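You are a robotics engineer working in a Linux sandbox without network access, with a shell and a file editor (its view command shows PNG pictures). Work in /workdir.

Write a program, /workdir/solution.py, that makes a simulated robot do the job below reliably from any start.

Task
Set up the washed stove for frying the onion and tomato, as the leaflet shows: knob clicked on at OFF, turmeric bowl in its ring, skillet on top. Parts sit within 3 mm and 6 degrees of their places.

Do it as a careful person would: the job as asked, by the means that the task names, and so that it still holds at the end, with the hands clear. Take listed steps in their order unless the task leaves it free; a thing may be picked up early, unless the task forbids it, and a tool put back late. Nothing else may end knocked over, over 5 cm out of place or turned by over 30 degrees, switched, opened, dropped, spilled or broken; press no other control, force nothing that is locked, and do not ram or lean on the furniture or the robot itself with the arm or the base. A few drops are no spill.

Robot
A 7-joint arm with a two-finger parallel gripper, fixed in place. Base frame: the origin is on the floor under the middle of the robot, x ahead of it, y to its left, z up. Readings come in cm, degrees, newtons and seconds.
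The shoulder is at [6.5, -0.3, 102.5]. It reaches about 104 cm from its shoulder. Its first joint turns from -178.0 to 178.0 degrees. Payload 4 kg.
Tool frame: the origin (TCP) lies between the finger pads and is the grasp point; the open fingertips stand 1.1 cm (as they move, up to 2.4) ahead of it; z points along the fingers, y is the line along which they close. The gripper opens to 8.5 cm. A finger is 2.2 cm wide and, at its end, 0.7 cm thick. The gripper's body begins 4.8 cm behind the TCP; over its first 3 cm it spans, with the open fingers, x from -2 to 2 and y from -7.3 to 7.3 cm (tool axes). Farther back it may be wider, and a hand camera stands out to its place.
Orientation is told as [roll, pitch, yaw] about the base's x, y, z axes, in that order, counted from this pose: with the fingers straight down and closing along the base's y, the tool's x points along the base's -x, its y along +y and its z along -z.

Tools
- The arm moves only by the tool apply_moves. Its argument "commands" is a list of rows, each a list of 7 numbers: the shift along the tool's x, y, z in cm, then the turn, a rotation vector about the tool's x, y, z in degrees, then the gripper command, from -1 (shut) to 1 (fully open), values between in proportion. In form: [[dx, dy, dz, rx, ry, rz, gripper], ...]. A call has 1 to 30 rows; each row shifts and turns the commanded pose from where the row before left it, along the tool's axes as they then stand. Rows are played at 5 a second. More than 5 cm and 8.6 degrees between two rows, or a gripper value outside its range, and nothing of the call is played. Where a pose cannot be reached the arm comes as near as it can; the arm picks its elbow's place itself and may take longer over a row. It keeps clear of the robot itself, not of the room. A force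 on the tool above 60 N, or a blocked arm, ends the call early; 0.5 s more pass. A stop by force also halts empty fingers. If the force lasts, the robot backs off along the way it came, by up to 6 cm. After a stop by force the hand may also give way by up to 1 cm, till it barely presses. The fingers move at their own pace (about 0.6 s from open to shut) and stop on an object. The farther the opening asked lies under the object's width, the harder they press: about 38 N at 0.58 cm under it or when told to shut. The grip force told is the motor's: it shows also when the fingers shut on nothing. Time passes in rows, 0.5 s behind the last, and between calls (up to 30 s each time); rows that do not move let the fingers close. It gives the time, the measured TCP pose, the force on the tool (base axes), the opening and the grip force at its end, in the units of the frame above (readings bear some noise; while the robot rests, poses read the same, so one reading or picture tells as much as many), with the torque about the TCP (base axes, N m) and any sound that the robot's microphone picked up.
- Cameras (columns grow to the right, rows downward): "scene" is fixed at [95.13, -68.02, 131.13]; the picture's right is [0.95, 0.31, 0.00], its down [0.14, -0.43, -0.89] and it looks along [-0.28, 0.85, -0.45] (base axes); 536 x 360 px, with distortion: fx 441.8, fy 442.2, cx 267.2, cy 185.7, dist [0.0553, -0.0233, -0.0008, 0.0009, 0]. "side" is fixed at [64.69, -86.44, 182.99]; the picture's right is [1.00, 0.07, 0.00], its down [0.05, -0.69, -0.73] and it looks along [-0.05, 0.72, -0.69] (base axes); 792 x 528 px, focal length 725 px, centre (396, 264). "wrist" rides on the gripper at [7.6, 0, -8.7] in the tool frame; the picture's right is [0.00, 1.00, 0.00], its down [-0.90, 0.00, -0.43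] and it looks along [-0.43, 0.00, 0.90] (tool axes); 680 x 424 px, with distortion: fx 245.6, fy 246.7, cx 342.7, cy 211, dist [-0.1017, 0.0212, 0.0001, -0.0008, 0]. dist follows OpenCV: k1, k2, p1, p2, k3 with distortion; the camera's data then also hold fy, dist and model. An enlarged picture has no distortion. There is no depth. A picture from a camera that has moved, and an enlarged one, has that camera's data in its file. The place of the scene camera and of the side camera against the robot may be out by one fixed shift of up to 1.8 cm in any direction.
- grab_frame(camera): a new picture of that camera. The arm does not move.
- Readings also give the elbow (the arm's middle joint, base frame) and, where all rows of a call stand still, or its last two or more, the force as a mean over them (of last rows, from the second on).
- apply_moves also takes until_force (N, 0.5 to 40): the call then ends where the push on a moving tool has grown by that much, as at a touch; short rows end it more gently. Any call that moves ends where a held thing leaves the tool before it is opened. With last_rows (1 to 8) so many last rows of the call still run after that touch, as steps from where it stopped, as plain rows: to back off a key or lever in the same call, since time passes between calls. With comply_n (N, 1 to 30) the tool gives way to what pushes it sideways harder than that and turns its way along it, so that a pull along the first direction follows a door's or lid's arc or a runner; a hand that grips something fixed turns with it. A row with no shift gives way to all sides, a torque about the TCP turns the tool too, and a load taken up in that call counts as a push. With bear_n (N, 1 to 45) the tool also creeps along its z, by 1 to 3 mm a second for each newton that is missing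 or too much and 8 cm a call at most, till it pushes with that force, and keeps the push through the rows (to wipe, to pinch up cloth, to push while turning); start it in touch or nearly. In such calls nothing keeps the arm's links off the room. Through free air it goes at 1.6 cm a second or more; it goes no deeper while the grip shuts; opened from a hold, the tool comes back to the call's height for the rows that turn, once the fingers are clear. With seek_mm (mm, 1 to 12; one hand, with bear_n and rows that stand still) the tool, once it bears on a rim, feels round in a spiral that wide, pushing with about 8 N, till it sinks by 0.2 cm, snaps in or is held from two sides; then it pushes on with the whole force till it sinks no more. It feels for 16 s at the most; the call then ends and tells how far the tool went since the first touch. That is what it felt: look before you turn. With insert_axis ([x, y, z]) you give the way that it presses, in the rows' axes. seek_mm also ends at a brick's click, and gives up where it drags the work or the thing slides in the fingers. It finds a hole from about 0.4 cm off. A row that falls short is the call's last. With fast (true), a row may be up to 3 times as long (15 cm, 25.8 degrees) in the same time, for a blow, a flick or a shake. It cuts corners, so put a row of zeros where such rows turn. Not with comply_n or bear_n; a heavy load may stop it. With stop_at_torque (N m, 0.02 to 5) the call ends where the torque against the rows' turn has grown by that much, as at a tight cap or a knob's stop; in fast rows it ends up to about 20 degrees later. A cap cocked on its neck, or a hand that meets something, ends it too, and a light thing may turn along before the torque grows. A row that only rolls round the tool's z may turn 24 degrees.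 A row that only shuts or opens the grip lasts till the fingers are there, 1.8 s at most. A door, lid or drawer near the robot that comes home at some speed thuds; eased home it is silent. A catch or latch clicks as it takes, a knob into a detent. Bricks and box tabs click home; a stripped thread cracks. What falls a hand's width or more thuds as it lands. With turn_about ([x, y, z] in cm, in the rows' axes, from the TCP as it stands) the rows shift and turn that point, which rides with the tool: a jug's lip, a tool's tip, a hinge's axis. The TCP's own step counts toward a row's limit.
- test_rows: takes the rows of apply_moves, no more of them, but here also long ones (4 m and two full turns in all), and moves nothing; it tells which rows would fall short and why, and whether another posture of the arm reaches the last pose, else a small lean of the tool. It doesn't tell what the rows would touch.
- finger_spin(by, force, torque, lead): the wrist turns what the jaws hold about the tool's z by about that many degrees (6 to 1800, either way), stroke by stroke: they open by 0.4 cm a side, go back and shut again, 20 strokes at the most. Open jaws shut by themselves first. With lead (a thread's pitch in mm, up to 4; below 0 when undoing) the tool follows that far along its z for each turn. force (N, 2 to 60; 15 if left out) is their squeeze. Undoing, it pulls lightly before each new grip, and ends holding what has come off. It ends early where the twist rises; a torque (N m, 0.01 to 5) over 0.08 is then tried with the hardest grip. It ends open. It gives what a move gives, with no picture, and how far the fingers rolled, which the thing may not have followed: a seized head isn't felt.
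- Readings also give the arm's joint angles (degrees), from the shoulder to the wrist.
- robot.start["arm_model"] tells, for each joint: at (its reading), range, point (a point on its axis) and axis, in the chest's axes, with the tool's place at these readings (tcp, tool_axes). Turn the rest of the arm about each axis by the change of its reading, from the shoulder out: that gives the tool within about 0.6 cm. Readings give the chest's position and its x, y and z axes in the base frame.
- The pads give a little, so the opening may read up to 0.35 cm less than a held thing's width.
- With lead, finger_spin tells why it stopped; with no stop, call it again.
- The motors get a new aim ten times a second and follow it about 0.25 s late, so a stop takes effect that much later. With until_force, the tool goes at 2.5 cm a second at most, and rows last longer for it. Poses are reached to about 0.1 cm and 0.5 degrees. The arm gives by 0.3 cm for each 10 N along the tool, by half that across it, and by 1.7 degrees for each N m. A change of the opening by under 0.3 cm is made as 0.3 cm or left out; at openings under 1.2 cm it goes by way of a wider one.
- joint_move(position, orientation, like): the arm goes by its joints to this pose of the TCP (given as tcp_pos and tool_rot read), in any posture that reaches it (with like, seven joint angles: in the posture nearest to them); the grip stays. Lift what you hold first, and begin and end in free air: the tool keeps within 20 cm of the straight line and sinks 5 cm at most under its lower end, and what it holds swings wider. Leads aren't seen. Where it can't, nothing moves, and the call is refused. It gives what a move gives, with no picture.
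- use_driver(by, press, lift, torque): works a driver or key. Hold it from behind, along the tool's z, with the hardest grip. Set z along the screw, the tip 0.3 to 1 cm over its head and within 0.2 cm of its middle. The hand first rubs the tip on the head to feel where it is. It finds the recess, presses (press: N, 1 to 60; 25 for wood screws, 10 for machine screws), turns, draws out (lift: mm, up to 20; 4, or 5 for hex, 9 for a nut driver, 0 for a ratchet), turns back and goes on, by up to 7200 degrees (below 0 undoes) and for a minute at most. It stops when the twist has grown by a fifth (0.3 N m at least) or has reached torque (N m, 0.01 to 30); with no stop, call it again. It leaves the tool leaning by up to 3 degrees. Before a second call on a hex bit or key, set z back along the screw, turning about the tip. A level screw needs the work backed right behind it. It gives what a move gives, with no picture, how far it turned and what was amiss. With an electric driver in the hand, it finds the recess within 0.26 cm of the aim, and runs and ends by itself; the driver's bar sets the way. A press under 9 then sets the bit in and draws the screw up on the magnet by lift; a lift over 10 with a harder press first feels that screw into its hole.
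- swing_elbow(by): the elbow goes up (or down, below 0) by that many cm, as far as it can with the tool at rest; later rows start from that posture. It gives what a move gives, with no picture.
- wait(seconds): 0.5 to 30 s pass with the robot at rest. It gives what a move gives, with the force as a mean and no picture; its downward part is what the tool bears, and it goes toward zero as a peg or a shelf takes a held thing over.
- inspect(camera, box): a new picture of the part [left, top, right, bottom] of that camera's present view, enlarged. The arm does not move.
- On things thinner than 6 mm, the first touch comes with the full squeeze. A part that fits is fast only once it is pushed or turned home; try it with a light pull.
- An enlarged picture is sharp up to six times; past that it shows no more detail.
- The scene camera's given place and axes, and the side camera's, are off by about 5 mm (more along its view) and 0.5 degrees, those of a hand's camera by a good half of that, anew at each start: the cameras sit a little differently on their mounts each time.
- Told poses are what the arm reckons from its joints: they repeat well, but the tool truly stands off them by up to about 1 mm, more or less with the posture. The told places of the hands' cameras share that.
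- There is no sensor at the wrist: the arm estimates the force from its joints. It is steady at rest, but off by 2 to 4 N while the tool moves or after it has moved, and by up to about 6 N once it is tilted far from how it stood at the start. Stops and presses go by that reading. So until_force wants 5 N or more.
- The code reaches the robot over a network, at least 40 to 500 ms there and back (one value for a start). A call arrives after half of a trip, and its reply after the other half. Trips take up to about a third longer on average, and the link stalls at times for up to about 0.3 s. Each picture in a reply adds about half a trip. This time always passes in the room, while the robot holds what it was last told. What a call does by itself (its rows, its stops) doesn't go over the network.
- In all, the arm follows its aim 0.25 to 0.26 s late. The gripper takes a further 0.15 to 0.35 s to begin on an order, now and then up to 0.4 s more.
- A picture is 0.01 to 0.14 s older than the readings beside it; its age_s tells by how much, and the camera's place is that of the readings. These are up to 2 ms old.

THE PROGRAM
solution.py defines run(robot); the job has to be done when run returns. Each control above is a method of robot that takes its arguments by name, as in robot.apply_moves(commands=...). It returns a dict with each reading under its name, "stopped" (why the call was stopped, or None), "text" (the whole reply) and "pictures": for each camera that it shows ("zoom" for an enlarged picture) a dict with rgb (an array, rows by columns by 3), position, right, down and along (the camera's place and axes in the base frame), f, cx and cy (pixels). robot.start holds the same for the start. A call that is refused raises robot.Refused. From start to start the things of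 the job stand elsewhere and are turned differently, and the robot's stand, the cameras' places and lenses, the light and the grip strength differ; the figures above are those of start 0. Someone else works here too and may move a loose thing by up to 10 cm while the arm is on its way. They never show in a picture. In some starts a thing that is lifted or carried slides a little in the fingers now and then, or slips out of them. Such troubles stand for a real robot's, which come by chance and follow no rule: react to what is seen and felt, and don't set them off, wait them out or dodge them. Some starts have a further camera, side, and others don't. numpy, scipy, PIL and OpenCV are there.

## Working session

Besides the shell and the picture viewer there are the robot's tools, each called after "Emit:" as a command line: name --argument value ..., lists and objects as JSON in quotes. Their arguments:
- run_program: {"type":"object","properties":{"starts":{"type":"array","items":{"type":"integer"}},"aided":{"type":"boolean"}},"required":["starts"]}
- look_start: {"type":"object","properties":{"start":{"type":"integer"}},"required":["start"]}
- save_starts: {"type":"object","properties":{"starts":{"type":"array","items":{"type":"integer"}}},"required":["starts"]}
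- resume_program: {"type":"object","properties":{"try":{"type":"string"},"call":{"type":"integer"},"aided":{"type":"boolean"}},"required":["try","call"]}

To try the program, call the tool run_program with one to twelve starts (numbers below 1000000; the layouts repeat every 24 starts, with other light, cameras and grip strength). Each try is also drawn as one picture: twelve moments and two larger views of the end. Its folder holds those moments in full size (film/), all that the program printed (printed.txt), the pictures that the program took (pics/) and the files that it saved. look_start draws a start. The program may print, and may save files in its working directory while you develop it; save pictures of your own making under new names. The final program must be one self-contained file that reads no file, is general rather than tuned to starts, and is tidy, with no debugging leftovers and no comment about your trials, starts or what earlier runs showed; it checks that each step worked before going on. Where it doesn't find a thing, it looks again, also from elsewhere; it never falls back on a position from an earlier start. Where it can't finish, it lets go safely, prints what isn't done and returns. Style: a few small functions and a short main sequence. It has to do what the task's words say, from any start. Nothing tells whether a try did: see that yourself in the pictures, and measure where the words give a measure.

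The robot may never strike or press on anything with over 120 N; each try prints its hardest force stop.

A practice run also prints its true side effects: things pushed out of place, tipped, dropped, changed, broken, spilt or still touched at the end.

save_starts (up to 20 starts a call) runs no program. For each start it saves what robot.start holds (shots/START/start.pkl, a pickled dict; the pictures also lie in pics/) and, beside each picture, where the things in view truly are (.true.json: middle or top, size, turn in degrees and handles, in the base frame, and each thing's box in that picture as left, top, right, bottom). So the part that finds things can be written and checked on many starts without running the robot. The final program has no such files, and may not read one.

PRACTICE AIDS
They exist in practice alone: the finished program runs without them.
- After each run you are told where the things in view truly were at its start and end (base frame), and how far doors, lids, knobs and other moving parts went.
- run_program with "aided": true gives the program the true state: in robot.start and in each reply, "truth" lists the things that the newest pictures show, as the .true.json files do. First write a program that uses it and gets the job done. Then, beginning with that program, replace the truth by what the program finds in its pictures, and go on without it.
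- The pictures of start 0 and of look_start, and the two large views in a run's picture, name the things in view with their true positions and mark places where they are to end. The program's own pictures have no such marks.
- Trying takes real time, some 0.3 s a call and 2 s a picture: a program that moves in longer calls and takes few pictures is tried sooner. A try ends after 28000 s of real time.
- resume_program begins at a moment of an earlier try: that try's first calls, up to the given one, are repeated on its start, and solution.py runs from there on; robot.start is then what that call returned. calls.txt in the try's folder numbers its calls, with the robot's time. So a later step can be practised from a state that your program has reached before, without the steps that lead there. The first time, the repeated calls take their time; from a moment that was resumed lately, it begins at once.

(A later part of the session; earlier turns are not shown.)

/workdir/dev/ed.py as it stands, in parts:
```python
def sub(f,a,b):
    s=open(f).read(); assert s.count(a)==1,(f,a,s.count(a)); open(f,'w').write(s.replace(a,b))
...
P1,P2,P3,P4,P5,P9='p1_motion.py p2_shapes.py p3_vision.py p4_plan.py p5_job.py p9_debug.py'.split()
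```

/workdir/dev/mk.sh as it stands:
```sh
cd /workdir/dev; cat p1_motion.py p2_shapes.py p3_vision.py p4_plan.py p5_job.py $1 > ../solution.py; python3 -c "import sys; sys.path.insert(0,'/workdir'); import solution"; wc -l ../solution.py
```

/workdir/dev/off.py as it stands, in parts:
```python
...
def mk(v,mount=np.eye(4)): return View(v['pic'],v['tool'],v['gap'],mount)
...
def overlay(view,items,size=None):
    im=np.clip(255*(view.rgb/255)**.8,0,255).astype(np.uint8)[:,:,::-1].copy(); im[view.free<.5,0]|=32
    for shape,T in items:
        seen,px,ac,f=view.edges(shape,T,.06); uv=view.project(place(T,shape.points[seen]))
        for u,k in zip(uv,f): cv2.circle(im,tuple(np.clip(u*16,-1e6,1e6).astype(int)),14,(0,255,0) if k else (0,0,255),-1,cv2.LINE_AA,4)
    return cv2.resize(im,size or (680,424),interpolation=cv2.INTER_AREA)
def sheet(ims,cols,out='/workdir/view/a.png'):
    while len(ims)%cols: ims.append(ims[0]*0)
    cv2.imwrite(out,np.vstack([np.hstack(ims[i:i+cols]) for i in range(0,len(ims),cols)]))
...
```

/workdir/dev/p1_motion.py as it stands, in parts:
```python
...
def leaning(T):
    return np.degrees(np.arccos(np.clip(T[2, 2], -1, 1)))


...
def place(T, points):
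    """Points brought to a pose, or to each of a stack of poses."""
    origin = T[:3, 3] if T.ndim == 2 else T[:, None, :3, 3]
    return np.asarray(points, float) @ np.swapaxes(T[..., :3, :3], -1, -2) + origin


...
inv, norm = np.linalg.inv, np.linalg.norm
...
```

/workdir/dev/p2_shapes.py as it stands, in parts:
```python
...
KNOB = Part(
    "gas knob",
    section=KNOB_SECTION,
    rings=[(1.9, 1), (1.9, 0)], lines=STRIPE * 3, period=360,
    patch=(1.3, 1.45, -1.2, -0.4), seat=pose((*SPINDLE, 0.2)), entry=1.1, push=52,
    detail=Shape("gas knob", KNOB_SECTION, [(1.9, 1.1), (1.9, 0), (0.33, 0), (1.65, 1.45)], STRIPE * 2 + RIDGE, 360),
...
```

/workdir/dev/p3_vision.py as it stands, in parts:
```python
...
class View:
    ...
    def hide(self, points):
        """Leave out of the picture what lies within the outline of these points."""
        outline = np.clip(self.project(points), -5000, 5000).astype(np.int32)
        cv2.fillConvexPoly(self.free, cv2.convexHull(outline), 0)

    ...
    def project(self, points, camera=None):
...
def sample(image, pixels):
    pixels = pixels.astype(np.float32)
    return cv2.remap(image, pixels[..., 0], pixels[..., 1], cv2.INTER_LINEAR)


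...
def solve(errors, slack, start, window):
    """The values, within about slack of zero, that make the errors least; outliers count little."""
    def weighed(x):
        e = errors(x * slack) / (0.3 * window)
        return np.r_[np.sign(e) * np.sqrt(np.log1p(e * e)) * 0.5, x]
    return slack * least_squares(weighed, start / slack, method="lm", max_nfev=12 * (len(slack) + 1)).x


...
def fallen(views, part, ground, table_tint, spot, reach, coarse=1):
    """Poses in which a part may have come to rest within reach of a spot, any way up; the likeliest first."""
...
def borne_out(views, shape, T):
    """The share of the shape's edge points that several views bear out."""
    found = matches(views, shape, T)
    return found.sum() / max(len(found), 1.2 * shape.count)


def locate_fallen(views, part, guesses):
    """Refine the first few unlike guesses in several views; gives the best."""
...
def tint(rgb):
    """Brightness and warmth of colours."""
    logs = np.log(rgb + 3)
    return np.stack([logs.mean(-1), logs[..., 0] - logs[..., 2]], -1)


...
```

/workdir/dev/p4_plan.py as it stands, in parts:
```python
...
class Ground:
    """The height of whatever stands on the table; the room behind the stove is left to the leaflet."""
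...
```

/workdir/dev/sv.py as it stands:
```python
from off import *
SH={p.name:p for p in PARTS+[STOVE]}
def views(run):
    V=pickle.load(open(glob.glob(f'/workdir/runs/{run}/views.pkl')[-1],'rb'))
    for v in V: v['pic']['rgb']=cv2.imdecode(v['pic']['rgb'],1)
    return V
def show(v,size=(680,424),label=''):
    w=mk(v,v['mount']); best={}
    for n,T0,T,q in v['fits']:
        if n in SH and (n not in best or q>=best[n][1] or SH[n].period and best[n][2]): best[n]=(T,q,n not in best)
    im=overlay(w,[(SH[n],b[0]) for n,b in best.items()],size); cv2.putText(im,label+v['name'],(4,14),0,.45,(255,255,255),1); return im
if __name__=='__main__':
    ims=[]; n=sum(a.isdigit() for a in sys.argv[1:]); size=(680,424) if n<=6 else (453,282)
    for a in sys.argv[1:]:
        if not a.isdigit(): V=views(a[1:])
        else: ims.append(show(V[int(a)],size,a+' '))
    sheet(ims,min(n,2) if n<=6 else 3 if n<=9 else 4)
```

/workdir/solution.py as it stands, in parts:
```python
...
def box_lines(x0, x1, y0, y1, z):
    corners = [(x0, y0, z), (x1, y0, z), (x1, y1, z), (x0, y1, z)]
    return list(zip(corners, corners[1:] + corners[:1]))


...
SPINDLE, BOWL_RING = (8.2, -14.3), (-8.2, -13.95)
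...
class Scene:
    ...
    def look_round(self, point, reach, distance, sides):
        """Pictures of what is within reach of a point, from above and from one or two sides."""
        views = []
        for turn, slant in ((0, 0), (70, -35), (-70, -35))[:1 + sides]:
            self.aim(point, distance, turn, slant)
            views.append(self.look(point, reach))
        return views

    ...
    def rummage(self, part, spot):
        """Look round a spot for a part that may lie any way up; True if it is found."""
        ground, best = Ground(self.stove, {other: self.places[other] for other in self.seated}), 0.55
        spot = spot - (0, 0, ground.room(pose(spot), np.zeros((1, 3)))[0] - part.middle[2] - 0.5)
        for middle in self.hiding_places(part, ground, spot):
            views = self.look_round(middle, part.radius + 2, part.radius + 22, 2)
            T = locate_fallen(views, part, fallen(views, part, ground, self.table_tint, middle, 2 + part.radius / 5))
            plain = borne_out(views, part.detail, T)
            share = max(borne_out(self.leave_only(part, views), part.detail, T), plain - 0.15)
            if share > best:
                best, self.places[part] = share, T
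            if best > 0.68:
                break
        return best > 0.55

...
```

```bash
cd /workdir/dev && cat p2_shapes.py; cat off.py; cat p9_debug.py
```

```text
# ---------------------------------------------------------------- shapes

def circle(radius, z, count):
    a = np.linspace(0, 2 * np.pi, count, endpoint=False)
    return np.c_[radius * np.cos(a), radius * np.sin(a), z + 0 * a]


def box_lines(x0, x1, y0, y1, z):
    corners = [(x0, y0, z), (x1, y0, z), (x1, y1, z), (x0, y1, z)]
    return list(zip(corners, corners[1:] + corners[:1]))


def hand_pieces(gap):
    """Points on convex pieces that enclose the hand as its camera sees it, in the tool frame."""
    tip, half = finger_tip(gap), gap / 2
    pieces = [[(1.15, half, tip), (1.15, half + 0.75, tip), (1.15, half + 1.5, tip - 2.5),
               (1.15, half, tip - 4), (1.15, half + 1.5, tip - 4)],
              [(1.4, half + 0.2, tip - 3.6), (1.4, half + 2, tip - 3.6), (2, half + 3.1, tip - 5.6),
               (2, half - 0.6, tip - 5.2), (2, 0.6, -7.8), (2, 5.6 + 0.2 * gap, -7.8)],
              [(2, 0, -4.8), (2, 3.2, -4.8), (3.8, 0, -7.8), (3, 3.8, -7.8)]]
    corners = [np.array([(sx * x, side * y, z) for x, y, z in piece for sx in (1, -1)])
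               for piece in pieces for side in (1, -1)]
    return [np.array([(a + b) / 2 for i, a in enumerate(box) for b in box[i:]]) for box in corners]


def hand_cloud(gap):
    """Points on the whole hand with its camera, in the tool frame."""
    camera = [(x, y, z) for x, z in ((5, -8), (8, -7.8), (11, -7)) for y in (-4.5, -2, 0, 2, 4.5)]
    return np.vstack([*hand_pieces(gap), camera])


WRIST_CLOUD = np.vstack([circle(4.8 if z > -24 else 5.8, z, 12) for z in np.arange(-11, -37, -2.8)])


@dataclass(eq=False)
class Shape:
    """A thing's edges, about an upright axis through the middle of its foot."""
    name: str
    section: list                   # outline (radius, height) of its round body
    rings: list                     # its round edges: (radius, height[, x, y])
    lines: list = field(default_factory=list)
    period: float = 0               # it looks the same after this turn; 0 if it is round
    patch: tuple = None             # a circle on it (radius, height), and its tint there against the table
    rod: tuple = None               # a round handle along x: its ends and radius

    def __post_init__(self):
        points, tangents = [], []
        for r, z, *centre in self.rings:
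            count = int(np.clip(20 * r, 16, 100))
            points.append(circle(r, z, count) + (*(centre or (0, 0)), 0))
            tangents.append(np.cross((0, 0, 1), circle(1, 0, count)))
        for a, b in np.array(self.lines, float):
            count = int(np.clip(4 * norm(b - a), 3, 30))
            points.append(a + (b - a) * np.linspace(0.1, 0.9, count)[:, None])
            tangents.append(np.tile((b - a) / norm(b - a), (count, 1)))
        self.count = sum(map(len, points))
        normals = [np.zeros((self.count, 3))]
        for normal in np.roll(circle(1, 0, 18), 1, axis=1) if self.rod else ():
            a, b, radius = map(np.array, self.rod)
            points.append(np.linspace(a, b, 40) + radius * normal)
            tangents.append(np.tile((b - a) / norm(b - a), (40, 1)))
            normals.append(np.tile(normal, (40, 1)))
        self.points, self.tangents, self.normals = np.vstack(points), np.vstack(tangents), np.vstack(normals)
        self.radius, self.height = np.max(self.section, axis=0)
        self.solid = np.zeros((300, 600), np.float32)
        cv2.fillPoly(self.solid, [np.round(np.multiply(self.section, 50)).astype(np.int32)], 1)
        tops = [(r / 50, np.flatnonzero(column)[-1] / 50) for r, column in enumerate(self.solid.T) if column.any()]
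        self.cloud = np.vstack([self.points, *(circle(r, z, 300) for r, z in tops[::-8])])
        self.hull = np.vstack([circle(r, z, 12 + int(2 * r)) for r, z in self.section])
        self.solid = cv2.erode(self.solid, np.ones((3, 3)))
        middle = [ring for ring in self.rings if len(ring) == 2]
        self.round = Shape(self.name, self.section, middle) if self.period and middle else self

    def in_sight(self, eye):
        """Which edge points the round body does not hide from an eye; of the rod, those on its outline."""
        rays = eye - self.points
        rays /= norm(rays, axis=1, keepdims=True)
        way = self.points[:, None] + rays[:, None] * np.geomspace(0.12, 5, 24)[:, None]
        hidden = sample(self.solid, 50 * np.stack([norm(way[..., :2], axis=2), way[..., 2]], -1)).max(1) > 0.5
        return ~hidden & (abs((rays * self.normals).sum(1)) < 0.17)


SPINDLE, BOWL_RING = (8.2, -14.3), (-8.2, -13.95)
STOVE = Shape(
    "stove", [(1.3, 0), (3.4, 0), (3.4, 0.55), (3.1, 0.85), (1.55, 0.85), (1.3, 0.55)],
    [(8.2, 0), (3.4, 0.55), (1.3, 0.55), (7.6, 0), (3.1, 0.85), (1.55, 0.85),
     (2.6, 0, *BOWL_RING), (3.1, 0, *BOWL_RING), (2.2, 0, *SPINDLE)],
    box_lines(-13, 13, -18.5, 11.5, -0.2) + box_lines(6.9, 9.5, -11.75, -10.65, 0)
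    + box_lines(6.9, 9.5, -17.95, -16.85, 0) + box_lines(3.1, 5.7, -14.85, -13.75, 0), 360)
FINGERS = Shape(        # the grey strips on the open fingers, in the tool frame
    "fingers", [(0, 0)], [],
    [((1.1, side * a[0], a[1]), (1.1, side * b[0], b[1])) for side in (1, -1)
     for a, b in box_lines(4.44, 4.97, -2.71, 0.7, 0)] * 4, 360)


# ---------------------------------------------------------------- parts

@dataclass(eq=False)
class Grip:
    tool: np.ndarray    # the tool's pose in the part's frame
    width: float
    opening: float
    cost: float
    final: bool         # good for seating the part, and not only for moving it


def grips(width, spare, reach, low, headings, tilts, best=90, turn=0, flare=0):
    """Grips with the fingertips down to height low, reach away from the axis on each of the headings.

    The hand tilts about the closing line (more than best only to move the part), is turned
    against the heading, and leans outward by flare to follow a wall.
    """
    found = []
    for heading in headings:
        for tilt in tilts:
            rise = np.sin(np.radians(tilt))
            tips = (pose(yaw=heading) @ pose((-reach, 0, low), lean=(0, -flare)) @ pose(yaw=turn)
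                    @ pose((0.8 * rise, 0, 1.1 * abs(rise)), lean=(0, -tilt)))
            found.append(Grip(tips @ DOWN @ pose((0, 0, -finger_tip(width))), width, min(width + spare, OPEN),
                              (tilt / 15) ** 2, abs(tilt) <= best))
    return found


def turning_grips(width, low, top, low_overturned):
    """Grips across a small part from all round, for turning it up again after a fall."""
    over = pose((0, 0, top), lean=(0, 180))
    from_above = grips(width, 2, 0, low, [0], range(-90, 91, 15), -1)
    from_below = grips(width, 2, 0, low_overturned, [0], range(-75, 76, 15), -1)
    return from_above + [replace(grip, tool=over @ grip.tool) for grip in from_below]


@dataclass(eq=False)
class Part(Shape):
    seat: np.ndarray = None     # its place in the stove's frame
    entry: float = 1            # height over its seat at which it is clear of the stove
    grips: list = None
    drop: float = -0.3          # height over its seat to which it is lowered, unless it touches first
    push: float = 0             # force that it may take to push it home
    guided: bool = True         # its seat centres it
    topple: float = 180         # how far it may lean after a fall
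    detail: Shape = None        # more of its edges, where they are needed to tell which way up it lies

    def __post_init__(self):
        super().__post_init__()
        self.detail, self.middle = self.detail or self, np.array([0, 0, self.height / 2])
        inside = np.argwhere(self.solid) / 50
        z, r = inside[np.linspace(0, len(inside) - 1, 40).astype(int)].T
        self.body = np.c_[r * np.cos(2.4 * np.arange(40)), r * np.sin(2.4 * np.arange(40)), z]
        clouds = {(width, opening): np.vstack([hand_cloud(opening)[::2], hand_pieces(width)[0], hand_pieces(width)[1]])
                  for width, opening in {(grip.width, grip.opening) for grip in self.grips}}
        self.tools = np.array([grip.tool for grip in self.grips])
        self.hands = np.array([place(grip.tool, clouds[grip.width, grip.opening]) for grip in self.grips])


def prongs():
    tops = [[(3.9, side, 5.5), (9.2, side, 5.5)] for side in (-0.18, 0.18)]
    return [place(pose(yaw=a), top) for a in (0, 90, 180, 270) for top in tops]


ROUND, TILTS = range(0, 360, 15), range(0, 46, 5)
DRIP_RING = Part(
    "drip ring",
    section=[(3.5, 0), (6.45, 0), (7.2, 1.5), (6.9, 1.5), (6.24, 0.12), (3.5, 0.3)],
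    rings=[(7.2, 1.5), (3.5, 0.3), (6.24, 0.12), (6.9, 1.5)],
    patch=(5, 0.1, 0.2, -0.37), seat=pose(), entry=0.9, drop=0.25, topple=50,
    grips=[grip for turn in (90, -90) for grip in grips(0.25, 1, 6.38, 0.7, ROUND, [0], turn=turn, flare=32)])
HEAD = Part(
    "burner head",
    section=[(0.89, 0), (1.25, 0), (1.25, 2.4), (2.8, 2.4), (2.8, 3.6), (2.2, 3.6), (2.05, 3.45), (2.05, 3), (0.89, 3)],
    rings=[(2.8, 3.6), (0.89, 3), (2.2, 3.6), (2.05, 3.45), (2.05, 3), (2.8, 2.4), (0.89, 0), (1.2, 0.05)],
    patch=(2.5, 3.6, -0.25, -0.36), seat=pose((0, 0, -1.4)), entry=2.25,
    grips=grips(5.6, 2, 0, 2.5, ROUND, TILTS, 25) + turning_grips(5.6, 2.3, 3.6, 0.3))
FLAME_RING = Part(
    "flame ring",
    section=[(0.86, 0), (1.95, 0), (1.95, 0.5), (2.9, 0.5), (2.9, 1.29), (2.4, 1.48), (1.05, 1.5), (0.86, 1.25)],
    rings=[(2.9, 1.29), (1.05, 1.5), (0.86, 1.25), (2.9, 0.5), (1.95, 0), (0.86, 0)],
    patch=(1.5, 1.5, -0.35, 0.75), seat=pose((0, 0, 1.7)), entry=0.5,
    grips=grips(5.8, 2, 0, 0.6, ROUND, (0, 5, 10, 15)) + grips(5.8, 2, 0, 0.3, ROUND, TILTS, -1)
    + turning_grips(5.8, 0.3, 1.5, 0.3))
SPREADER = Part(
    "flame spreader",
    section=[(0, 0), (0.8, 0), (0.8, 0.55), (1.5, 0.55), (1.5, 1.36), (0, 1.6)],
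    rings=[(1.5, 1.36), (1.5, 0.55), (0.8, 0)],
    patch=(0.9, 1.5, -1.1, -0.4), seat=pose((0, 0, 2.6)), entry=0.5,
    grips=grips(3, 2, 0, 0.7, ROUND, (0, 5, 10, 15)) + grips(3, 2, 0, 0.3, ROUND, TILTS, -1)
    + turning_grips(3, 0.3, 1.6, 0.3))
STAND = Part(
    "pronged stand",
    section=[(8.28, 0), (8.78, 0), (8.78, 1.25), (8.28, 1.25)],
    rings=[(8.78, 1.25), (8.28, 1.25), (8.28, 0.1), (8.78, 0.1)], lines=prongs(), period=90,
    patch=(8.5, 1.2, -1.15, -0.3), seat=pose(yaw=45), entry=1, guided=False, topple=60,
    grips=[grip for turn in (0, 180) for grip in grips(0.36, 2, 6.2, 3.6, (0, 90, 180, 270), TILTS, turn=turn)])
KNOB_SECTION = [(0, 0), (1.9, 0), (1.9, 1), (1.65, 1.45), (0.55, 1.45), (0.55, 2.6), (0, 2.6)]
STRIPE = box_lines(-0.16, 0.16, 0.05, 1.57, 2.6)
RIDGE = (box_lines(-0.5, 0.5, -1.65, 1.65, 2.55)
         + [((x, y, 1.5), (x, y, 2.5)) for x in (-0.5, 0.5) for y in (-1.65, 1.65)])
KNOB = Part(
    "gas knob",
    section=KNOB_SECTION,
    rings=[(1.9, 1), (1.9, 0)], lines=STRIPE * 3, period=360,
    patch=(1.3, 1.45, -1.2, -0.4), seat=pose((*SPINDLE, 0.2)), entry=1.1, push=52,
    detail=Shape("gas knob", KNOB_SECTION, [(1.9, 1.1), (1.9, 0), (0.33, 0), (1.65, 1.45)], STRIPE * 2 + RIDGE, 360),
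    grips=grips(1.1, 2, 0, 1.55, (90, 270), [0]) + grips(3.8, 2, 0, 0.3, ROUND, TILTS, -1)
    + turning_grips(3.8, 0.3, 2.6, 1.2))
BOWL = Part(
    "turmeric bowl",
    section=[(0, 0), (2.3, 0), (2.93, 2.6), (2.67, 2.6), (2.15, 0.25), (0, 0.25)],
    rings=[(2.93, 2.6), (2.67, 2.6)],
    patch=(2.8, 2.6, 0.2, -0.32), seat=pose((*BOWL_RING, 0)), entry=0.4, guided=False, topple=15,
    grips=grips(5.8, 2, 0, 1.2, ROUND, TILTS))
SKILLET = Part(
    "skillet",
    section=[(0, 0), (8.1, 0), (10, 4.1), (9.5, 4.1), (7.9, 1.5), (0, 1.5)],
    rings=[(10, 4.1), (9.5, 4.1)], rod=((10.8, 0, 2.73), (24, 0, 4.65), 1.32), period=360,
    patch=(9.75, 4.1, -1.1, -0.15), seat=pose((0, 0, 5.5)), entry=0.3, guided=False, topple=25,
    grips=[replace(grip, cost=(heading / 50) ** 2)      # best across from the handle, which then stays in sight
           for heading in range(-130, 131, 10) for turn in (90, -90)
           for grip in grips(0.4, 1.6, 8.85, 1.85, [heading], [0], turn=turn, flare=22)])
PARTS = [DRIP_RING, HEAD, FLAME_RING, SPREADER, STAND, KNOB, BOWL, SKILLET]
SEARCH_ORDER = [SKILLET, STAND, DRIP_RING, FLAME_RING, HEAD, BOWL, KNOB, SPREADER]     # the most distinct first
import pickle,glob,sys,time
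exec(''.join(open('/workdir/dev/'+f).read() for f in ('p1_motion.py','p2_shapes.py','p3_vision.py','p4_plan.py')))
def load(s): return pickle.load(open(glob.glob(f'/workdir/runs/0*_start{s}/views.pkl')[-1],'rb'))
GOOD=[2,12,14,18,23,6,25,37,46]
def mk(v,mount=np.eye(4)): return View(v['pic'],v['tool'],v['gap'],mount)
def true_stove(v):
    t=v['truth']['single-burner stove']; return pose([*t['centre'][:2],82],t['yaw'])@pose((0,2.4,0))
def overlay(view,items,size=None):
    im=np.clip(255*(view.rgb/255)**.8,0,255).astype(np.uint8)[:,:,::-1].copy(); im[view.free<.5,0]|=32
    for shape,T in items:
        seen,px,ac,f=view.edges(shape,T,.06); uv=view.project(place(T,shape.points[seen]))
        for u,k in zip(uv,f): cv2.circle(im,tuple(np.clip(u*16,-1e6,1e6).astype(int)),14,(0,255,0) if k else (0,0,255),-1,cv2.LINE_AA,4)
    return cv2.resize(im,size or (680,424),interpolation=cv2.INTER_AREA)
def sheet(ims,cols,out='/workdir/view/a.png'):
    while len(ims)%cols: ims.append(ims[0]*0)
    cv2.imwrite(out,np.vstack([np.hstack(ims[i:i+cols]) for i in range(0,len(ims),cols)]))
np.set_printoptions(suppress=True,linewidth=170,precision=2)


# ======== development logging
import pickle, time
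np.set_printoptions(suppress=True, linewidth=170, precision=2)
LOG = []; JOINTS = []; TRUTH = {}; VIEWS = []; CTX = ['']
def _tp(shape):
    n = {'skillet': 'onion skillet', 'stove': 'single-burner stove'}.get(shape.name, shape.name)
    if n not in TRUTH: return None
    t = TRUTH[n]; T = pose([*t['centre'][:2], t['foot_top_z'][0]], t['yaw'])
    if n == 'onion skillet': T = T @ pose((-7.25, 0, 0))
    if n == 'pronged stand': T = T @ pose(yaw=45)
    if n == 'single-burner stove': T = T @ pose((0, 2.4, 8))
    return T
def _err(shape, T):
    R = _tp(shape)
    if R is None or T is None: return ''
    n = {'skillet': 'onion skillet', 'stove': 'single-burner stove'}.get(shape.name, shape.name)
    return f"err {(T - R)[:3, 3]} yaw {wrap(angles(T)[0] - angles(R)[0], shape.period) if shape.period else 0:.1f} truetilt {TRUTH[n]['tilt']}"
def log(*a): LOG.append(__import__('re').sub(r' +', ' ', ' '.join(map(str, a)).replace('array', '').replace('np.float64', '').replace('[ ', '[')))
class Spy:
    def __init__(s, r): s.r = r; s.start = r.start; s.Refused = r.Refused; s.n = 0; s.t = 0
    def __getattr__(s, k):
        def f(**kw):
            o = getattr(s.r, k)(**kw); s.n += 1; s.t = o.get('time_s', s.t)
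            for t in o.get('truth') or []: TRUTH[t['name']] = t
            snd = o.get('heard')
            st = str(o.get('stopped') or '').replace('stopped in ', '').replace('the force on the tool changed by as much as was asked', 'touch').split(';')[0]
            if 'out of reach' in o['text']: st += ' SHORT ' + o['text'].split('as far as the arm can')[1][:80]
            if st or snd: log(f'    #{s.n} {st[:90]} F={o.get("ft_force")}', snd or '')
            if 'joint angles' in o:
                j = np.array(o['joint angles'])
                if (abs(j) > [168, 120, 165, 141, 165, 113, 165]).any(): log(f'    #{s.n} JOINTS', j)
                JOINTS.append((s.n, j))
            return o
        return f
_look = Scene.look
def look(self, *a, **k):
    v = _look(self, *a, **k); v.i = len(VIEWS)
    VIEWS.append(dict(name=CTX[0], pic=v.lens, tool=v.tool, gap=self.arm.gap, truth=dict(TRUTH), mount=self.mount, stove=self.stove, n=self.arm.robot.n, fits=[], places={p.name: T for p, T in self.places.items()}, seated=[p.name for p in self.seated]))
    return v
Scene.look = look
_fit = fit; _locate = locate; DEPTH = [0]
def fit(view, shape, T, *a, **k):
    r = _fit(view, shape, T, *a, **k)
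    if VIEWS and not DEPTH[0]: VIEWS[-1]['fits'].append((shape.name, T, r, agreement(view, shape, r)))
    return r
def locate(view, shape, T, *a, **k):
    DEPTH[0] = 1; r = _locate(view, shape, T, *a, **k); DEPTH[0] = 0
    VIEWS[view.i]['fits'].append((shape.name, T, r, agreement(view, shape, r)))
    return r
def _last(): f = max(VIEWS[-1]['fits'] or [(0, 0, np.eye(4), 0)], key=lambda f: f[3]); return f"v{len(VIEWS) - 1} q={f[3]:.2f}/{len(VIEWS[-1]['fits'])}", f[2]
def wrapm(cls, name, after):
    old = getattr(cls, name) if cls else globals()[name]
    def new(*a, **k):
        prev = CTX[0]; CTX[0] = name + ':' + ''.join(x.name for x in a if isinstance(x, Shape))
        r = old(*a, **k); after(r, *a, **k); CTX[0] = prev
        return r
    if cls: setattr(cls, name, new)
    else: globals()[name] = new
wrapm(Scene, 'find_stove', lambda r, s: log('stove', r, _err(STOVE, s.stove), 'mount', step_of(s.mount)))
wrapm(Scene, 'survey', lambda r, s, *a: log(f'  #{s.arm.robot.n} survey v{len(VIEWS) - 1}', [p.name.split()[-1][:4] + (f'!{norm((s.places[p] - _tp(p))[:3, 3]):.1f}' if _tp(p) is not None and norm((s.places[p] - _tp(p))[:3, 3]) > .5 else '') for p in r]))
wrapm(None, 'choose', lambda r, arm, g, p, S, T: log(p.name.upper(), f't={arm.robot.t:.0f}', r and f'final={r[2]} twist {arm.twist(T @ r[0].tool):.0f}>{arm.twist(r[1] @ r[0].tool):.0f} tilt {np.degrees(np.arccos(min(1, -r[0].tool[2, 2]))):.0f}'))
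wrapm(None, 'pick', lambda r, arm, s, p, g: log(f'  #{arm.robot.n} pick', r is not None, _last()[0], f'gap {arm.gap:.2f}', _err(p, _last()[1]), 'vs plan', r is not None and step_of(r @ g.tool)))
wrapm(None, 'carry', lambda r, arm, *a: log(f'  #{arm.robot.n} carry', r, f'gap {arm.gap:.2f}', '' if r else (a[0].frame @ arm.tool @ a[2])[:3, 3]))
wrapm(Scene, 'in_hand', lambda r, s, p, h: log(f'  #{s.arm.robot.n} hand', r is not None and (_last()[0], step_of(inv(h) @ r), _err(p, s.arm.tool @ r))))
wrapm(None, 'put', lambda r, arm, p, h, T, f: log(f'  #{arm.robot.n} put', r, step_of(inv(T) @ arm.tool @ h), 'F', arm.reply['ft_force']))
def _seat(r, s, p):
    t = _tp(p); S = _tp(STOVE)
    log(f'  #{s.arm.robot.n} seated', r is not None and bool(is_home(r, p, True)), _last()[0], step_of(inv(VIEWS[-2]['fits'][-1][2] @ p.seat) @ _last()[1]), 'stove', step_of(inv(s.stove) @ VIEWS[-2]['fits'][-1][2])[:3], '| true', t is not None and S is not None and (place(inv(S @ p.seat), t[:3, 3]), p.period and round(wrap(angles(t)[0] - angles(S @ p.seat)[0], p.period), 1)))
wrapm(Scene, 'offset', _seat)
def _sto(r, s, p, T):
    v = VIEWS[-1]; log(f'  #{s.arm.robot.n} see_stove v{len(VIEWS) - 1}', [f'{f[3]:.2f}' for f in v['fits']], step_of(inv(v['stove']) @ r), 'MOVED' if s.stove is not v['stove'] else '')
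wrapm(Scene, 'see_stove', _sto)
def _lf(r, views, p, g):
    r = r, matches(views, p.detail, r).mean()
    VIEWS[-1]['fits'].append((p.name, r[0], r[0], r[1])); t = TRUTH.get(p.name)
    log(f'  rummage v{len(VIEWS) - 1} q={r[1]:.2f} lean {leaning(r[0]):.0f}', t and (t['tilt'], place(r[0], p.middle) - t['centre']))
wrapm(None, 'locate_fallen', _lf)
wrapm(Scene, 'rummage', lambda r, s, p, *a: log('  found', r, r and f'lean {leaning(s.places[p]):.0f}'))
_jaws = Arm.jaws
def jaws(self, gap):
    _jaws(self, gap)
    if gap == 0: log(f'  #{self.robot.n} shut {self.gap:.2f}')
Arm.jaws = jaws
_run = run
for _n in ('bear_down', 'press'): wrapm(Arm, _n, lambda r, a, *x, _n=_n, **k: log(f'  #{a.robot.n}', 'feel_in' if k else _n, a.reply['ft_force'], a.tool[:3, 3], a.reply.get('the tool went since the first touch')))
def run(robot):
    for t in robot.start.get('truth') or []: TRUTH[t['name']] = t
    spy = Spy(robot)
    try: _run(spy)
    except BaseException:
        import traceback; log(traceback.format_exc()); print(traceback.format_exc()[-600:])
    finally:
        log('calls', spy.n, 'time', spy.t)
        open('log.txt', 'w').write('\n'.join(LOG) + '\n')
        for v in VIEWS: v['pic'] = dict(v['pic'], rgb=cv2.imencode('.png', v['pic']['rgb'])[1])
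        pickle.dump(JOINTS, open('joints.pkl', 'wb'))
        pickle.dump(VIEWS, open('views.pkl', 'wb'))
```

```bash
cd /workdir/dev && cat ed.py && ls && cat p1_motion.py && grep -n -A12 "GAS KNOB" /workdir/runs/033_start142/log.txt | head -40
```

```text
def sub(f,a,b):
    s=open(f).read(); assert s.count(a)==1,(f,a,s.count(a)); open(f,'w').write(s.replace(a,b))
def cut(f,a,b,new):
    s=open(f).read(); assert s.count(a)==1,(f,a,s.count(a)); i=s.index(a); j=s.index(b,i+1) if b else len(s); open(f,'w').write(s[:i]+new+s[j:])
P1,P2,P3,P4,P5,P9='p1_motion.py p2_shapes.py p3_vision.py p4_plan.py p5_job.py p9_debug.py'.split()
ba.py
ba2.py
ba3.pkl
bench.pkl
bench.py
bt.py
bt2.py
bt_old.pkl
bv.py
bv2.py
cal.pkl
cal3.pkl
chk.py
e1.py
e100.py
e101.py
e102.py
e103.py
e104.py
e2.py
e20.py
e21.py
e22.py
e23.py
e24.py
e25.py
e26.py
e27.py
e28.py
e29.py
e3.py
e30.py
e31.py
e4.py
ed.py
ex.py
h1.npy
h1.py
h2.py
h3.py
h4.py
h5.py
h6.py
ih.py
ih2.py
ih3.py
ih4.py
lay.py
lg.py
lib0.py
mk.sh
mont.py
mv.py
off.py
p1_motion.py
p2_shapes.bak
p2_shapes.py
p3_vision.py
p4_plan.py
p5_job.py
p8_carry.py
p8_drop.py
p8_flip.py
p8_skil.py
p8_tmp.py
p9_debug.py
rel.py
rum.py
rz.py
s1.py
s2.py
s3.py
s4.py
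sk.py
sm.py
sol_020.py
sol_024.py
sol_026.py
sol_027.py
sol_029.py
st.py
state126.txt
sv.py
t1.py
t10.py
t11.py
t12.py
t13.py
t14.py
t15.py
t16.py
t17.py
t18.py
t19.py
t2.py
t20.py
t21.py
t22.py
t23.py
t24.py
t25.py
t3.py
t4.py
t5.py
t6.py
t7.py
t8.py
t9.py
views1.pkl
views3.pkl
vis0.py
x.py
x1.py
"""Set the washed stove up as its leaflet shows.

Order: drip ring, burner head, flame ring, flame spreader, pronged stand, knob, bowl, skillet.
Each part is found with the hand camera by fitting its edges, gripped, measured again in the
fingers, put on its seat and checked there.  Lengths are in cm, angles in degrees, and a pose
is a 4 x 4 matrix in the base frame.
"""
from dataclasses import dataclass, field, replace

import cv2
import numpy as np
from scipy.optimize import least_squares
from scipy.signal import fftconvolve
from scipy.spatial.transform import Rotation


# ---------------------------------------------------------------- poses

def pose(at=(0, 0, 0), yaw=0.0, lean=(0, 0)):
    """The pose at a point, leaning by a level rotation vector and then turned by yaw."""
    T = np.eye(4)
    T[:3, :3] = (Rotation.from_rotvec([0, 0, yaw], degrees=True)
                 * Rotation.from_rotvec([*lean, 0], degrees=True)).as_matrix()
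    T[:3, 3] = at
    return T


def angles(T):
    """The yaw and lean of a pose."""
    turn = Rotation.from_matrix(T[:3, :3])
    _, _, z, w = turn.as_quat()
    yaw = wrap(np.degrees(2 * np.arctan2(z, w)))
    rest = Rotation.from_rotvec([0, 0, -yaw], degrees=True) * turn
    return yaw, rest.as_rotvec(degrees=True)[:2]


def leaning(T):
    return np.degrees(np.arccos(np.clip(T[2, 2], -1, 1)))


def wrap(angle, period=360):
    return (angle + period / 2) % period - period / 2


def place(T, points):
    """Points brought to a pose, or to each of a stack of poses."""
    origin = T[:3, 3] if T.ndim == 2 else T[:, None, :3, 3]
    return np.asarray(points, float) @ np.swapaxes(T[..., :3, :3], -1, -2) + origin


def shifted(T, by):
    return pose(by) @ T


def nudge(step):
    """The pose of a step, or of each of some steps: a shift and a rotation vector."""
    step = np.array(step, float)
    T = np.zeros((*step.shape[:-1], 4, 4))
    T[..., :3, :3] = Rotation.from_rotvec(step[..., 3:], degrees=True).as_matrix()
    T[..., :3, 3], T[..., 3, 3] = step[..., :3], 1
    return T


def step_of(T):
    return np.r_[T[:3, 3], Rotation.from_matrix(T[:3, :3]).as_rotvec(degrees=True)]


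inv, norm = np.linalg.inv, np.linalg.norm
DOWN = np.diag([1.0, -1, -1, 1])    # fingers down, camera on the +x side


def tool_on(course):
    """The tool's pose for a position, yaw and lean."""
    return pose(course[:3], course[3], course[4:]) @ DOWN


# ---------------------------------------------------------------- arm

UPPER_ARM, FOREARM = 42.1, 31.4
WRIST = 30.95       # from the wrist's centre to the TCP
REACH = 72.2        # from the shoulder to the wrist's centre, elbow still a little bent
BEND = 109          # of the wrist, a little short of its stop
CLEAR = 97          # the empty hand travels with its TCP this high
OPEN = 8.5
STILL = np.zeros(6)
TOLD_ZERO = np.diag([-1.0, 1, -1])      # the tool's axes when tool_rot reads zero
CAMERA = np.array([[0, -0.903, -0.430, 7.6], [1, 0, 0, 0], [0, -0.430, 0.903, -8.7], [0, 0, 0, 1]])
CAMERA_LEAN = 25.5  # the hand leans this much when its camera looks straight down


def finger_tip(gap):
    """How far the fingertips stand ahead of the TCP at this opening."""
    return np.sqrt(5.75 ** 2 - (gap / 2 - 0.55) ** 2) - 3.3


class Arm:
    """Moves the tool from its measured pose."""

    def __init__(self, robot):
        self.robot, self.grip, self.snapped = robot, 1.0, False
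        self.shoulder = np.add(robot.start["chest position"], robot.start["arm_model"]["point"][1])
        self.read(robot.start)

    def read(self, reply):
        self.reply, self.gap, self.joints = reply, reply["finger_gap"], reply["joint angles"]
        self.snapped |= any(sound in str(reply.get("heard")) for sound in ("snap", "click"))
        self.tool = pose(reply["tcp_pos"])
        self.tool[:3, :3] = Rotation.from_euler("xyz", reply["tool_rot"], degrees=True).as_matrix() @ TOLD_ZERO
        return reply

    def bearing(self, point):
        return np.degrees(np.arctan2(point[..., 1] - self.shoulder[1], point[..., 0] - self.shoulder[0]))

    def stretch(self, T):
        return norm(T[..., :3, 3] - WRIST * T[..., :3, 2] - self.shoulder, axis=-1)

    def twist(self, T):
        """How far the hand is turned from its middle position, camera outward."""
        turn = np.arctan2(T[..., 1, 0] + T[..., 0, 1], T[..., 0, 0] - T[..., 1, 1])
        return wrap(np.degrees(turn) - self.bearing(T[..., :3, 3] - WRIST * T[..., :3, 2]))

    def wrist_joints(self, tools):
        """The angles of the last three joints at some tool poses, with the elbow up."""
        x, y, z = (tools[:, :3, 3] - WRIST * tools[:, :3, 2] - self.shoulder).T
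        span = self.stretch(tools)
        fold = np.arccos(np.clip((FOREARM ** 2 + span ** 2 - UPPER_ARM ** 2) / (2 * FOREARM * span), -1, 1))
        forearm = Rotation.from_euler("ZY", np.c_[np.arctan2(y, x), np.arccos(z / span) + fold])
        roll, bend, turn = (forearm.inv() * Rotation.from_matrix(tools[:, :3, :3])).as_euler("ZYZ", degrees=True).T
        return -roll, bend, wrap(180 - turn)

    def drawn_in(self, T, strain=0):
        """The pose, shifted level to or from the shoulder by as little as the joints require."""
        out = (place(T, (0, 0, -WRIST)) - self.shoulder) * (1, 1, 0)
        shifts = max(24 - norm(out), 0) - np.arange(0, 40, 0.25)
        tools = nudge(np.outer(shifts, np.r_[out / norm(out), 0, 0, 0])) @ T
        able = (self.stretch(tools) < REACH + strain) & (self.wrist_joints(tools)[1] < BEND + 4 * strain)
        return tools[np.argmax(able)]

    def course(self, T, near=0):
        """Position, yaw and lean of a tool pose; the yaw is counted so that the wrist can follow it."""
        twist = near + wrap(self.twist(T) - near)
        return np.r_[T[:3, 3], self.bearing(place(T, (0, 0, -WRIST))) + twist, angles(T @ DOWN)[1]]

    def rows(self, goals, speed):
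        """Rows along straight legs through the goals, easing in and out of each."""
        rows, here, a = [], self.tool, self.course(self.tool, self.joints[4] + self.joints[6])
        for b in map(self.course, goals):
            way = b - a
            count = int(np.ceil(max(norm(way[:3]) / (speed / 5), (abs(way[3]) + norm(way[4:])) / min(8, speed / 2), 1)))
            pace = np.r_[0.3, 0.7, np.ones(count - 2), 0.7, 0.3] if count > 2 else np.ones(count)
            for q in a + np.outer(np.cumsum(pace) / pace.sum(), way):
                there = self.drawn_in(tool_on(q), strain=0.8)
                step = step_of(inv(here) @ there)
                for share in range(int(max(norm(step[:3]) / 4.9, norm(step[3:]) / 8.4)) + 1, 0, -1):
                    rows.append(step_of(inv(here) @ there) / share)
                    here = here @ nudge(rows[-1])
            a = b
        return rows

    def move(self, *goals, speed=20, touch=None):
        """Go through the goals; False if the arm was stopped or fell short."""
        rows = self.rows(goals, speed) + [STILL]
        guard = {"until_force": touch} if touch else {}
        for i in range(0, len(rows), 30):
            reply = self.play(rows[i:i + 30], **guard)
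            if reply["stopped"] or "out of reach" in reply["text"]:
                self.rest()
                return False
        if self.miss(goals[-1]) > 0.3:
            self.rest()
        return self.miss(goals[-1]) < 1.0

    def travel(self, goal, gap=OPEN):
        """Take the empty hand to the goal over the top of everything, opening it to gap on the way."""
        height = CLEAR + 4 * (max(leaning(self.tool @ DOWN), leaning(goal @ DOWN)) > 50)
        up, over = (self.drawn_in(shifted(T, (0, 0, max(height - T[2, 3], 0)))) for T in (self.tool, goal))
        if self.miss(up) > 1:
            self.move(up, speed=24)
        if abs(self.joints[4]) > 110:
            self.unfold(self.bearing(self.tool[:3, 3]))
        self.grip = 2 * gap / OPEN - 1
        return self.move(over, goal, speed=24)

    def play(self, rows, **options):
        """Play rows of steps with the grip as it is."""
        commands = [[*map(float, row), self.grip] for row in rows]
        return self.read(self.robot.apply_moves(commands=commands, **options))

    def bear_down(self, **options):
        self.play([STILL] * 8, bear_n=10, insert_axis=(-self.tool[2, :3]).tolist(), **options)

    def press(self, force):
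        """Push along the fingers, up to this force, till something snaps home; then take the push off."""
        start, depth, step = self.tool, 0, np.array([0, 0, 0.1, 0, 0, 0])
        while not self.snapped and self.reply["ft_force"][2] < force and depth < 5:
            self.play([step, step, STILL])
            depth += 2 * step[2]
        self.play([step / step[2] * ((inv(start) @ self.tool)[2, 3] - depth) / 5] * 5 + [STILL])

    def unfold(self, bearing):
        """Hold the camera high over the table on this bearing, with the elbow up and the wrist untwisted."""
        goal = pose(self.shoulder, bearing) @ pose((47, 0, 10.5), lean=(0, -CAMERA_LEAN)) @ DOWN
        turn = Rotation.from_matrix(goal[:3, :3] @ TOLD_ZERO).as_euler("xyz", degrees=True)
        self.move(shifted(self.tool, goal[:3, 3] - self.tool[:3, 3]), speed=24)
        try:
            self.read(self.robot.joint_move(position=goal[:3, 3].tolist(), orientation=turn.tolist(),
                                            like=[float(bearing), 10, 0, 95, 0, 50, 0]))
        except self.robot.Refused:
            self.move(goal)

    def miss(self, goal):
        step = step_of(inv(self.tool) @ goal)
        return max(norm(step[:3]), norm(step[3:]) / 5)

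    def settle(self, goal):
        """Take out what a move has left of the way to the goal."""
        for _ in range(2):
            if self.miss(goal) > 0.06:
                self.move(goal, speed=5)

    def rest(self):
        return self.read(self.robot.wait(seconds=0.5))

    def jaws(self, gap):
        self.grip = float(np.clip(2 * gap / OPEN - 1, -1, 1))
        self.play([STILL])
67:GAS KNOB t=296 final=False twist 66>-25 tilt 5
68- #183 shut 3.67
69- #183 pick True v67 q=0.91/1 gap 3.67 vs plan [0. 0.02 -0.04 -0.24 -0.17 0. ]
70- #184 row 30: the held thing left the tool F=[-0.6, 0.7, 0.7] 
71- #185 carry False gap 0.00 [-18.05 -5.68 -0.88]
72- #190 survey v68 []
73- rummage v71 q=0.11 lean 165 None
74- rummage v76 q=0.35 lean 173 None
75- rummage v79 q=0.47 lean 136 None
76- rummage v82 q=0.37 lean 85 None
77- found False False
78- #230 survey v83 []
79- #232 survey v84 ['bowl']
```

```bash
cd /workdir/dev && cat rum.py | head -40; cat > t30.py <<'EOF'
from sv import *
V=views('033_start142')
S=V[79]['stove']
tv=mk(V[1],V[79]['mount'])
beside = tv.project(place(S, [[(x, y, -8) for x in (-22, -19, 19, 22) for y in range(-14, 10)]]))
tt = tint(np.median(sample(tv.rgb, beside)[sample(tv.free, beside) > 0.5], axis=0))
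seated={SH[n]:V[79]['places'][n] for n in V[79]['seated']}
g=Ground(S,seated); ims=[]
TOP=[(x,y,0) for x in (-13,13) for y in (-18.5,11.5)]
for k in (74,77,98):
    vs=[mk(V[i],V[i]['mount']) for i in range(k,k+3)]
    # aim point = intersection
    A=np.zeros((3,3)); b=np.zeros(3)
    for v in vs:
        c=v.camera; d=c[:3,:3]@np.array([(340-v.lens['cx'])/v.lens['f'],(212-v.lens['cy'])/v.lens['f'],1]); d/=norm(d); M=np.eye(3)-np.outer(d,d); A+=M; b+=M@c[:3,3]
    mid=np.linalg.solve(A,b)
    for v in vs: v.hide(place(S,TOP))
    t=time.time(); T=locate_fallen(vs,KNOB,fallen(vs,KNOB,g,tt,mid,2+KNOB.radius/5))
    print(k,place(inv(S),mid),place(inv(S),place(T,KNOB.middle)),leaning(T),borne_out(vs,KNOB.detail,T),time.time()-t)
    ims+=[overlay(v,[(KNOB.detail,T)],(453,282)) for v in vs]
    pickle.dump((T,S,seated.values().__iter__().__class__.__name__),open(f'/tmp/k{k}.pkl','wb'))
sheet(ims,3)
EOF
python3 t30.py
```

```text
from sv import *
def alike(view, part, table_tint):
    t = np.minimum(tint(cv2.GaussianBlur(view.rgb, (0, 0), 1.5)) - table_tint, (0.25, 0.9))
    return (view.free * np.exp(-0.5 * (((t - part.patch[2:]) / (0.45, 0.22)) ** 2).sum(2))).astype(np.float32)
def attitudes(part):
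    step = min(15, 40 / part.radius)
    return [pose(yaw=yaw, lean=(0, lean)) @ pose((0, 0, -part.height / 2)) for lean in np.linspace(0, part.topple, 1 + round(part.topple / step))
            for yaw in np.linspace(0, 360, 1 + int(360 * np.sin(np.radians(lean)) / step), endpoint=False)]
def table_tint_of(V):
    v=[v for v in V if v['name'].startswith('find_stove')][1]; S=V[-1]['stove']; w=mk(v,V[-1]['mount'])
    beside = w.project(place(S, [[(x, y, -8) for x in (-22, -19, 19, 22) for y in range(-14, 10)]]))
    return tint(np.median(sample(w.rgb, beside)[sample(w.free, beside) > 0.5], axis=0))
def cases():
    for s in (0,4,7,10,12,14):
        V=views(f'021_start{s}'); tt=table_tint_of(V)
        for i,v in enumerate(V):
            if v['name'].startswith('wide:') and V[i-1]['name']!=v['name']:
                n=v['name'][5:]; near=[u for u in V[i+2:i+5] if u['name']=='near:'+n]
                yield s,i,SH[n],V[i:i+2],near,tt
def tilt(T): return np.degrees(np.arccos(np.clip(T[2,2],-1,1)))
74 [-16.51   7.55  -7.14] [-15.71   7.27  -6.61] 133.90560353083788 0.6753554502369669 10.048956632614136
77 [-15.43   7.1   -6.71] [-15.72   7.27  -6.67] 133.51140078052742 0.5884676145339652 9.5505211353302
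98 [-15.99   7.5   -7.26] [-15.72   7.26  -6.67] 134.08437674232084 0.6161137440758294 9.015347003936768
```

```bash
cd /workdir/dev && cp ../solution.py sol_033.py && python3 - <<'EOF'
from ed import *
sub(P5,'''            views = self.look_round(middle, part.radius + 2, part.radius + 22, 2)
''','''            views = self.look_round(middle, part.radius + 2, part.radius + 22, 2)
            for view in views * bool(middle[2] < self.stove[2, 3] - 2):     # the stove may stand in the way
                view.hide(place(self.stove, [corner for corner, _ in TOP]))
''')
sub(P2,'''SPINDLE, BOWL_RING = (8.2, -14.3), (-8.2, -13.95)
''','''SPINDLE, BOWL_RING, TOP = (8.2, -14.3), (-8.2, -13.95), box_lines(-13, 13, -18.5, 11.5, -0.2)
''')
sub(P2,'''    box_lines(-13, 13, -18.5, 11.5, -0.2) + box_lines(6.9, 9.5, -11.75, -10.65, 0)
    + box_lines(6.9, 9.5, -17.95, -16.85, 0) + box_lines(3.1, 5.7, -14.85, -13.75, 0), 360)''','''    TOP + box_lines(6.9, 9.5, -11.75, -10.65, 0) + box_lines(6.9, 9.5, -17.95, -16.85, 0)
    + box_lines(3.1, 5.7, -14.85, -13.75, 0), 360)''')
EOF
sh mk.sh p9_debug.py; cat sm.py; cat chk.py
```

```text
1389 ../solution.py
import sys,glob,re
for a in sys.argv[1:]:
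  for d in sorted(glob.glob(f'/workdir/runs/{a}*'),key=lambda d:int(d.split('start')[1])):
    L=open(d+'/log.txt').read().split('\n'); o=d.split('/')[-1]+': '
    for l in L:
        if l.startswith('stove'): o+=l.split('truetilt')[0][6:]
        elif re.match(r'[A-Z]{3}',l) and 't=' in l: o+=' |'+l.split(' t=')[0].split()[-1][:4].lower().replace('ring',l[0].lower()+'ring')+('~' if 'final=False' in l else 'NONE' if 'None' in l else '')
        elif ' pick False' in l: o+=' PICKFAIL'
        elif ' carry False' in l: o+=' CARRYFAIL'+l.split()[0]
        elif ' hand False' in l: o+=' LOST'
        elif 'feel_in' in l: o+=' feel'
        elif 'bear_down' in l: o+=' bear'
        elif 'MOVED' in l: o+=' MOVED'
        elif 'thud' in l: o+=' THUD'
        elif 'SHORT' in l: o+=' SHORT'
        elif 'JOINTS' in l: o+=' J'
        elif 'Traceback' in l: o+=' CRASH'
        elif ' seated ' in l:
            m=re.search(r'true \(\(\[(.*?)\]',l); t=[float(x) for x in m.group(1).split(',')] if m else None
            e=[float(x) for x in re.search(r'\[(.*?)\]',l).group(1).split()]
            o+=(' ' if 'True' in l else ' NOT ')+f'{(e[0]**2+e[1]**2)**.5*100:.0f}'+(f'/{(t[0]**2+t[1]**2)**.5*100:.0f}' if t else '')
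        elif l.startswith('calls'): o+=' || '+l
    print(re.sub(r'( J| SHORT)+',lambda m:m.group(1),o))
import sys,numpy as np
# line: start stove(x y yaw) drip(x y z) head ring spreader stand(x y z yaw) bowl(x y z) skillet(x y z yaw) knob(x y z yaw)
w=lambda a,p=360:(a+p/2)%p-p/2
for l in sys.stdin:
    v=list(map(float,l.split()))
    if not v: continue
    n,sx,sy,a=v[:4]; v=v[4:]; c,s=np.cos(np.radians(a)),np.sin(np.radians(a)); R=np.array([[c,-s],[s,c]]); O=np.array([sx,sy])+R@(0,2.4)
    o=f'{int(n)}:'; worst=0
    for name,k,t,z,per in (('drip',3,(0,0),82.7,0),('head',3,(0,0),82.4,0),('ring',3,(0,0),84.4,0),('spr',3,(0,0),85.4,0),('stand',4,(0,0),84.7,90),('bowl',3,(-8.2,-13.95),83.3,0),('skil',4,(0,0),90.3,360),('knob',4,(8.2,-14.3),83.5,360)):
        p,v=v[:k],v[k:]; q=np.array(p[:2])
        if name=='skil': q=q-7.25*np.array([np.cos(np.radians(p[3])),np.sin(np.radians(p[3]))])
        d=10*np.linalg.norm(R.T@(q-O)-t); worst=max(worst,d)
        o+=f' {name} {d:.1f}'+(f'/{w(p[3]-a,per):+.0f}°' if per else '')+('' if abs(p[2]-z)<.11 else ' Z!')
    print(o,f'| worst {worst:.1f} mm')
```

Emit:
run_program --starts '[142]'

```text
start 142: the program ran to its end; ended at 462 s after 286 calls; force stops 0; side effects: none; picture: runs/034_start142/film.png
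truly, at the start (base frame, cm): single-burner stove middle [57.1, 44.8, 78.6], turned -43.0 degrees; drip ring middle [76.3, 0.0, 74.7], turned 53.0 degrees; burner head middle [26.8, 44.0, 75.8], turned -105.0 degrees; flame ring middle [18.9, 54.1, 74.7], turned -169.0 degrees; flame spreader middle [24.3, 61.5, 74.8], turned 101.0 degrees; pronged stand middle [42.4, 68.1, 76.7], turned -50.0 degrees; turmeric bowl middle [66.4, 16.1, 75.3], turned -162.0 degrees; onion skillet middle [86.1, 24.1, 76.8], turned -33.0 degrees; gas knob middle [17.2, 69.5, 75.3], turned 144.0 degrees
truly, at the end (base frame, cm): single-burner stove middle [57.1, 44.8, 78.6], turned -43.0 degrees; drip ring middle [58.8, 46.5, 82.7], turned 98.0 degrees; burner head middle [58.8, 46.6, 82.4], turned -118.0 degrees; flame ring middle [58.8, 46.7, 84.4], turned 163.0 degrees; flame spreader middle [58.7, 46.7, 85.4], turned 74.0 degrees; pronged stand middle [58.9, 46.7, 84.7], turned -133.0 degrees; turmeric bowl middle [43.2, 41.9, 83.3], turned -126.0 degrees; onion skillet middle [64.0, 41.7, 90.3], turned -43.0 degrees; gas knob middle [55.1, 30.5, 83.5], turned -43.0 degrees
The stove is set up.
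```

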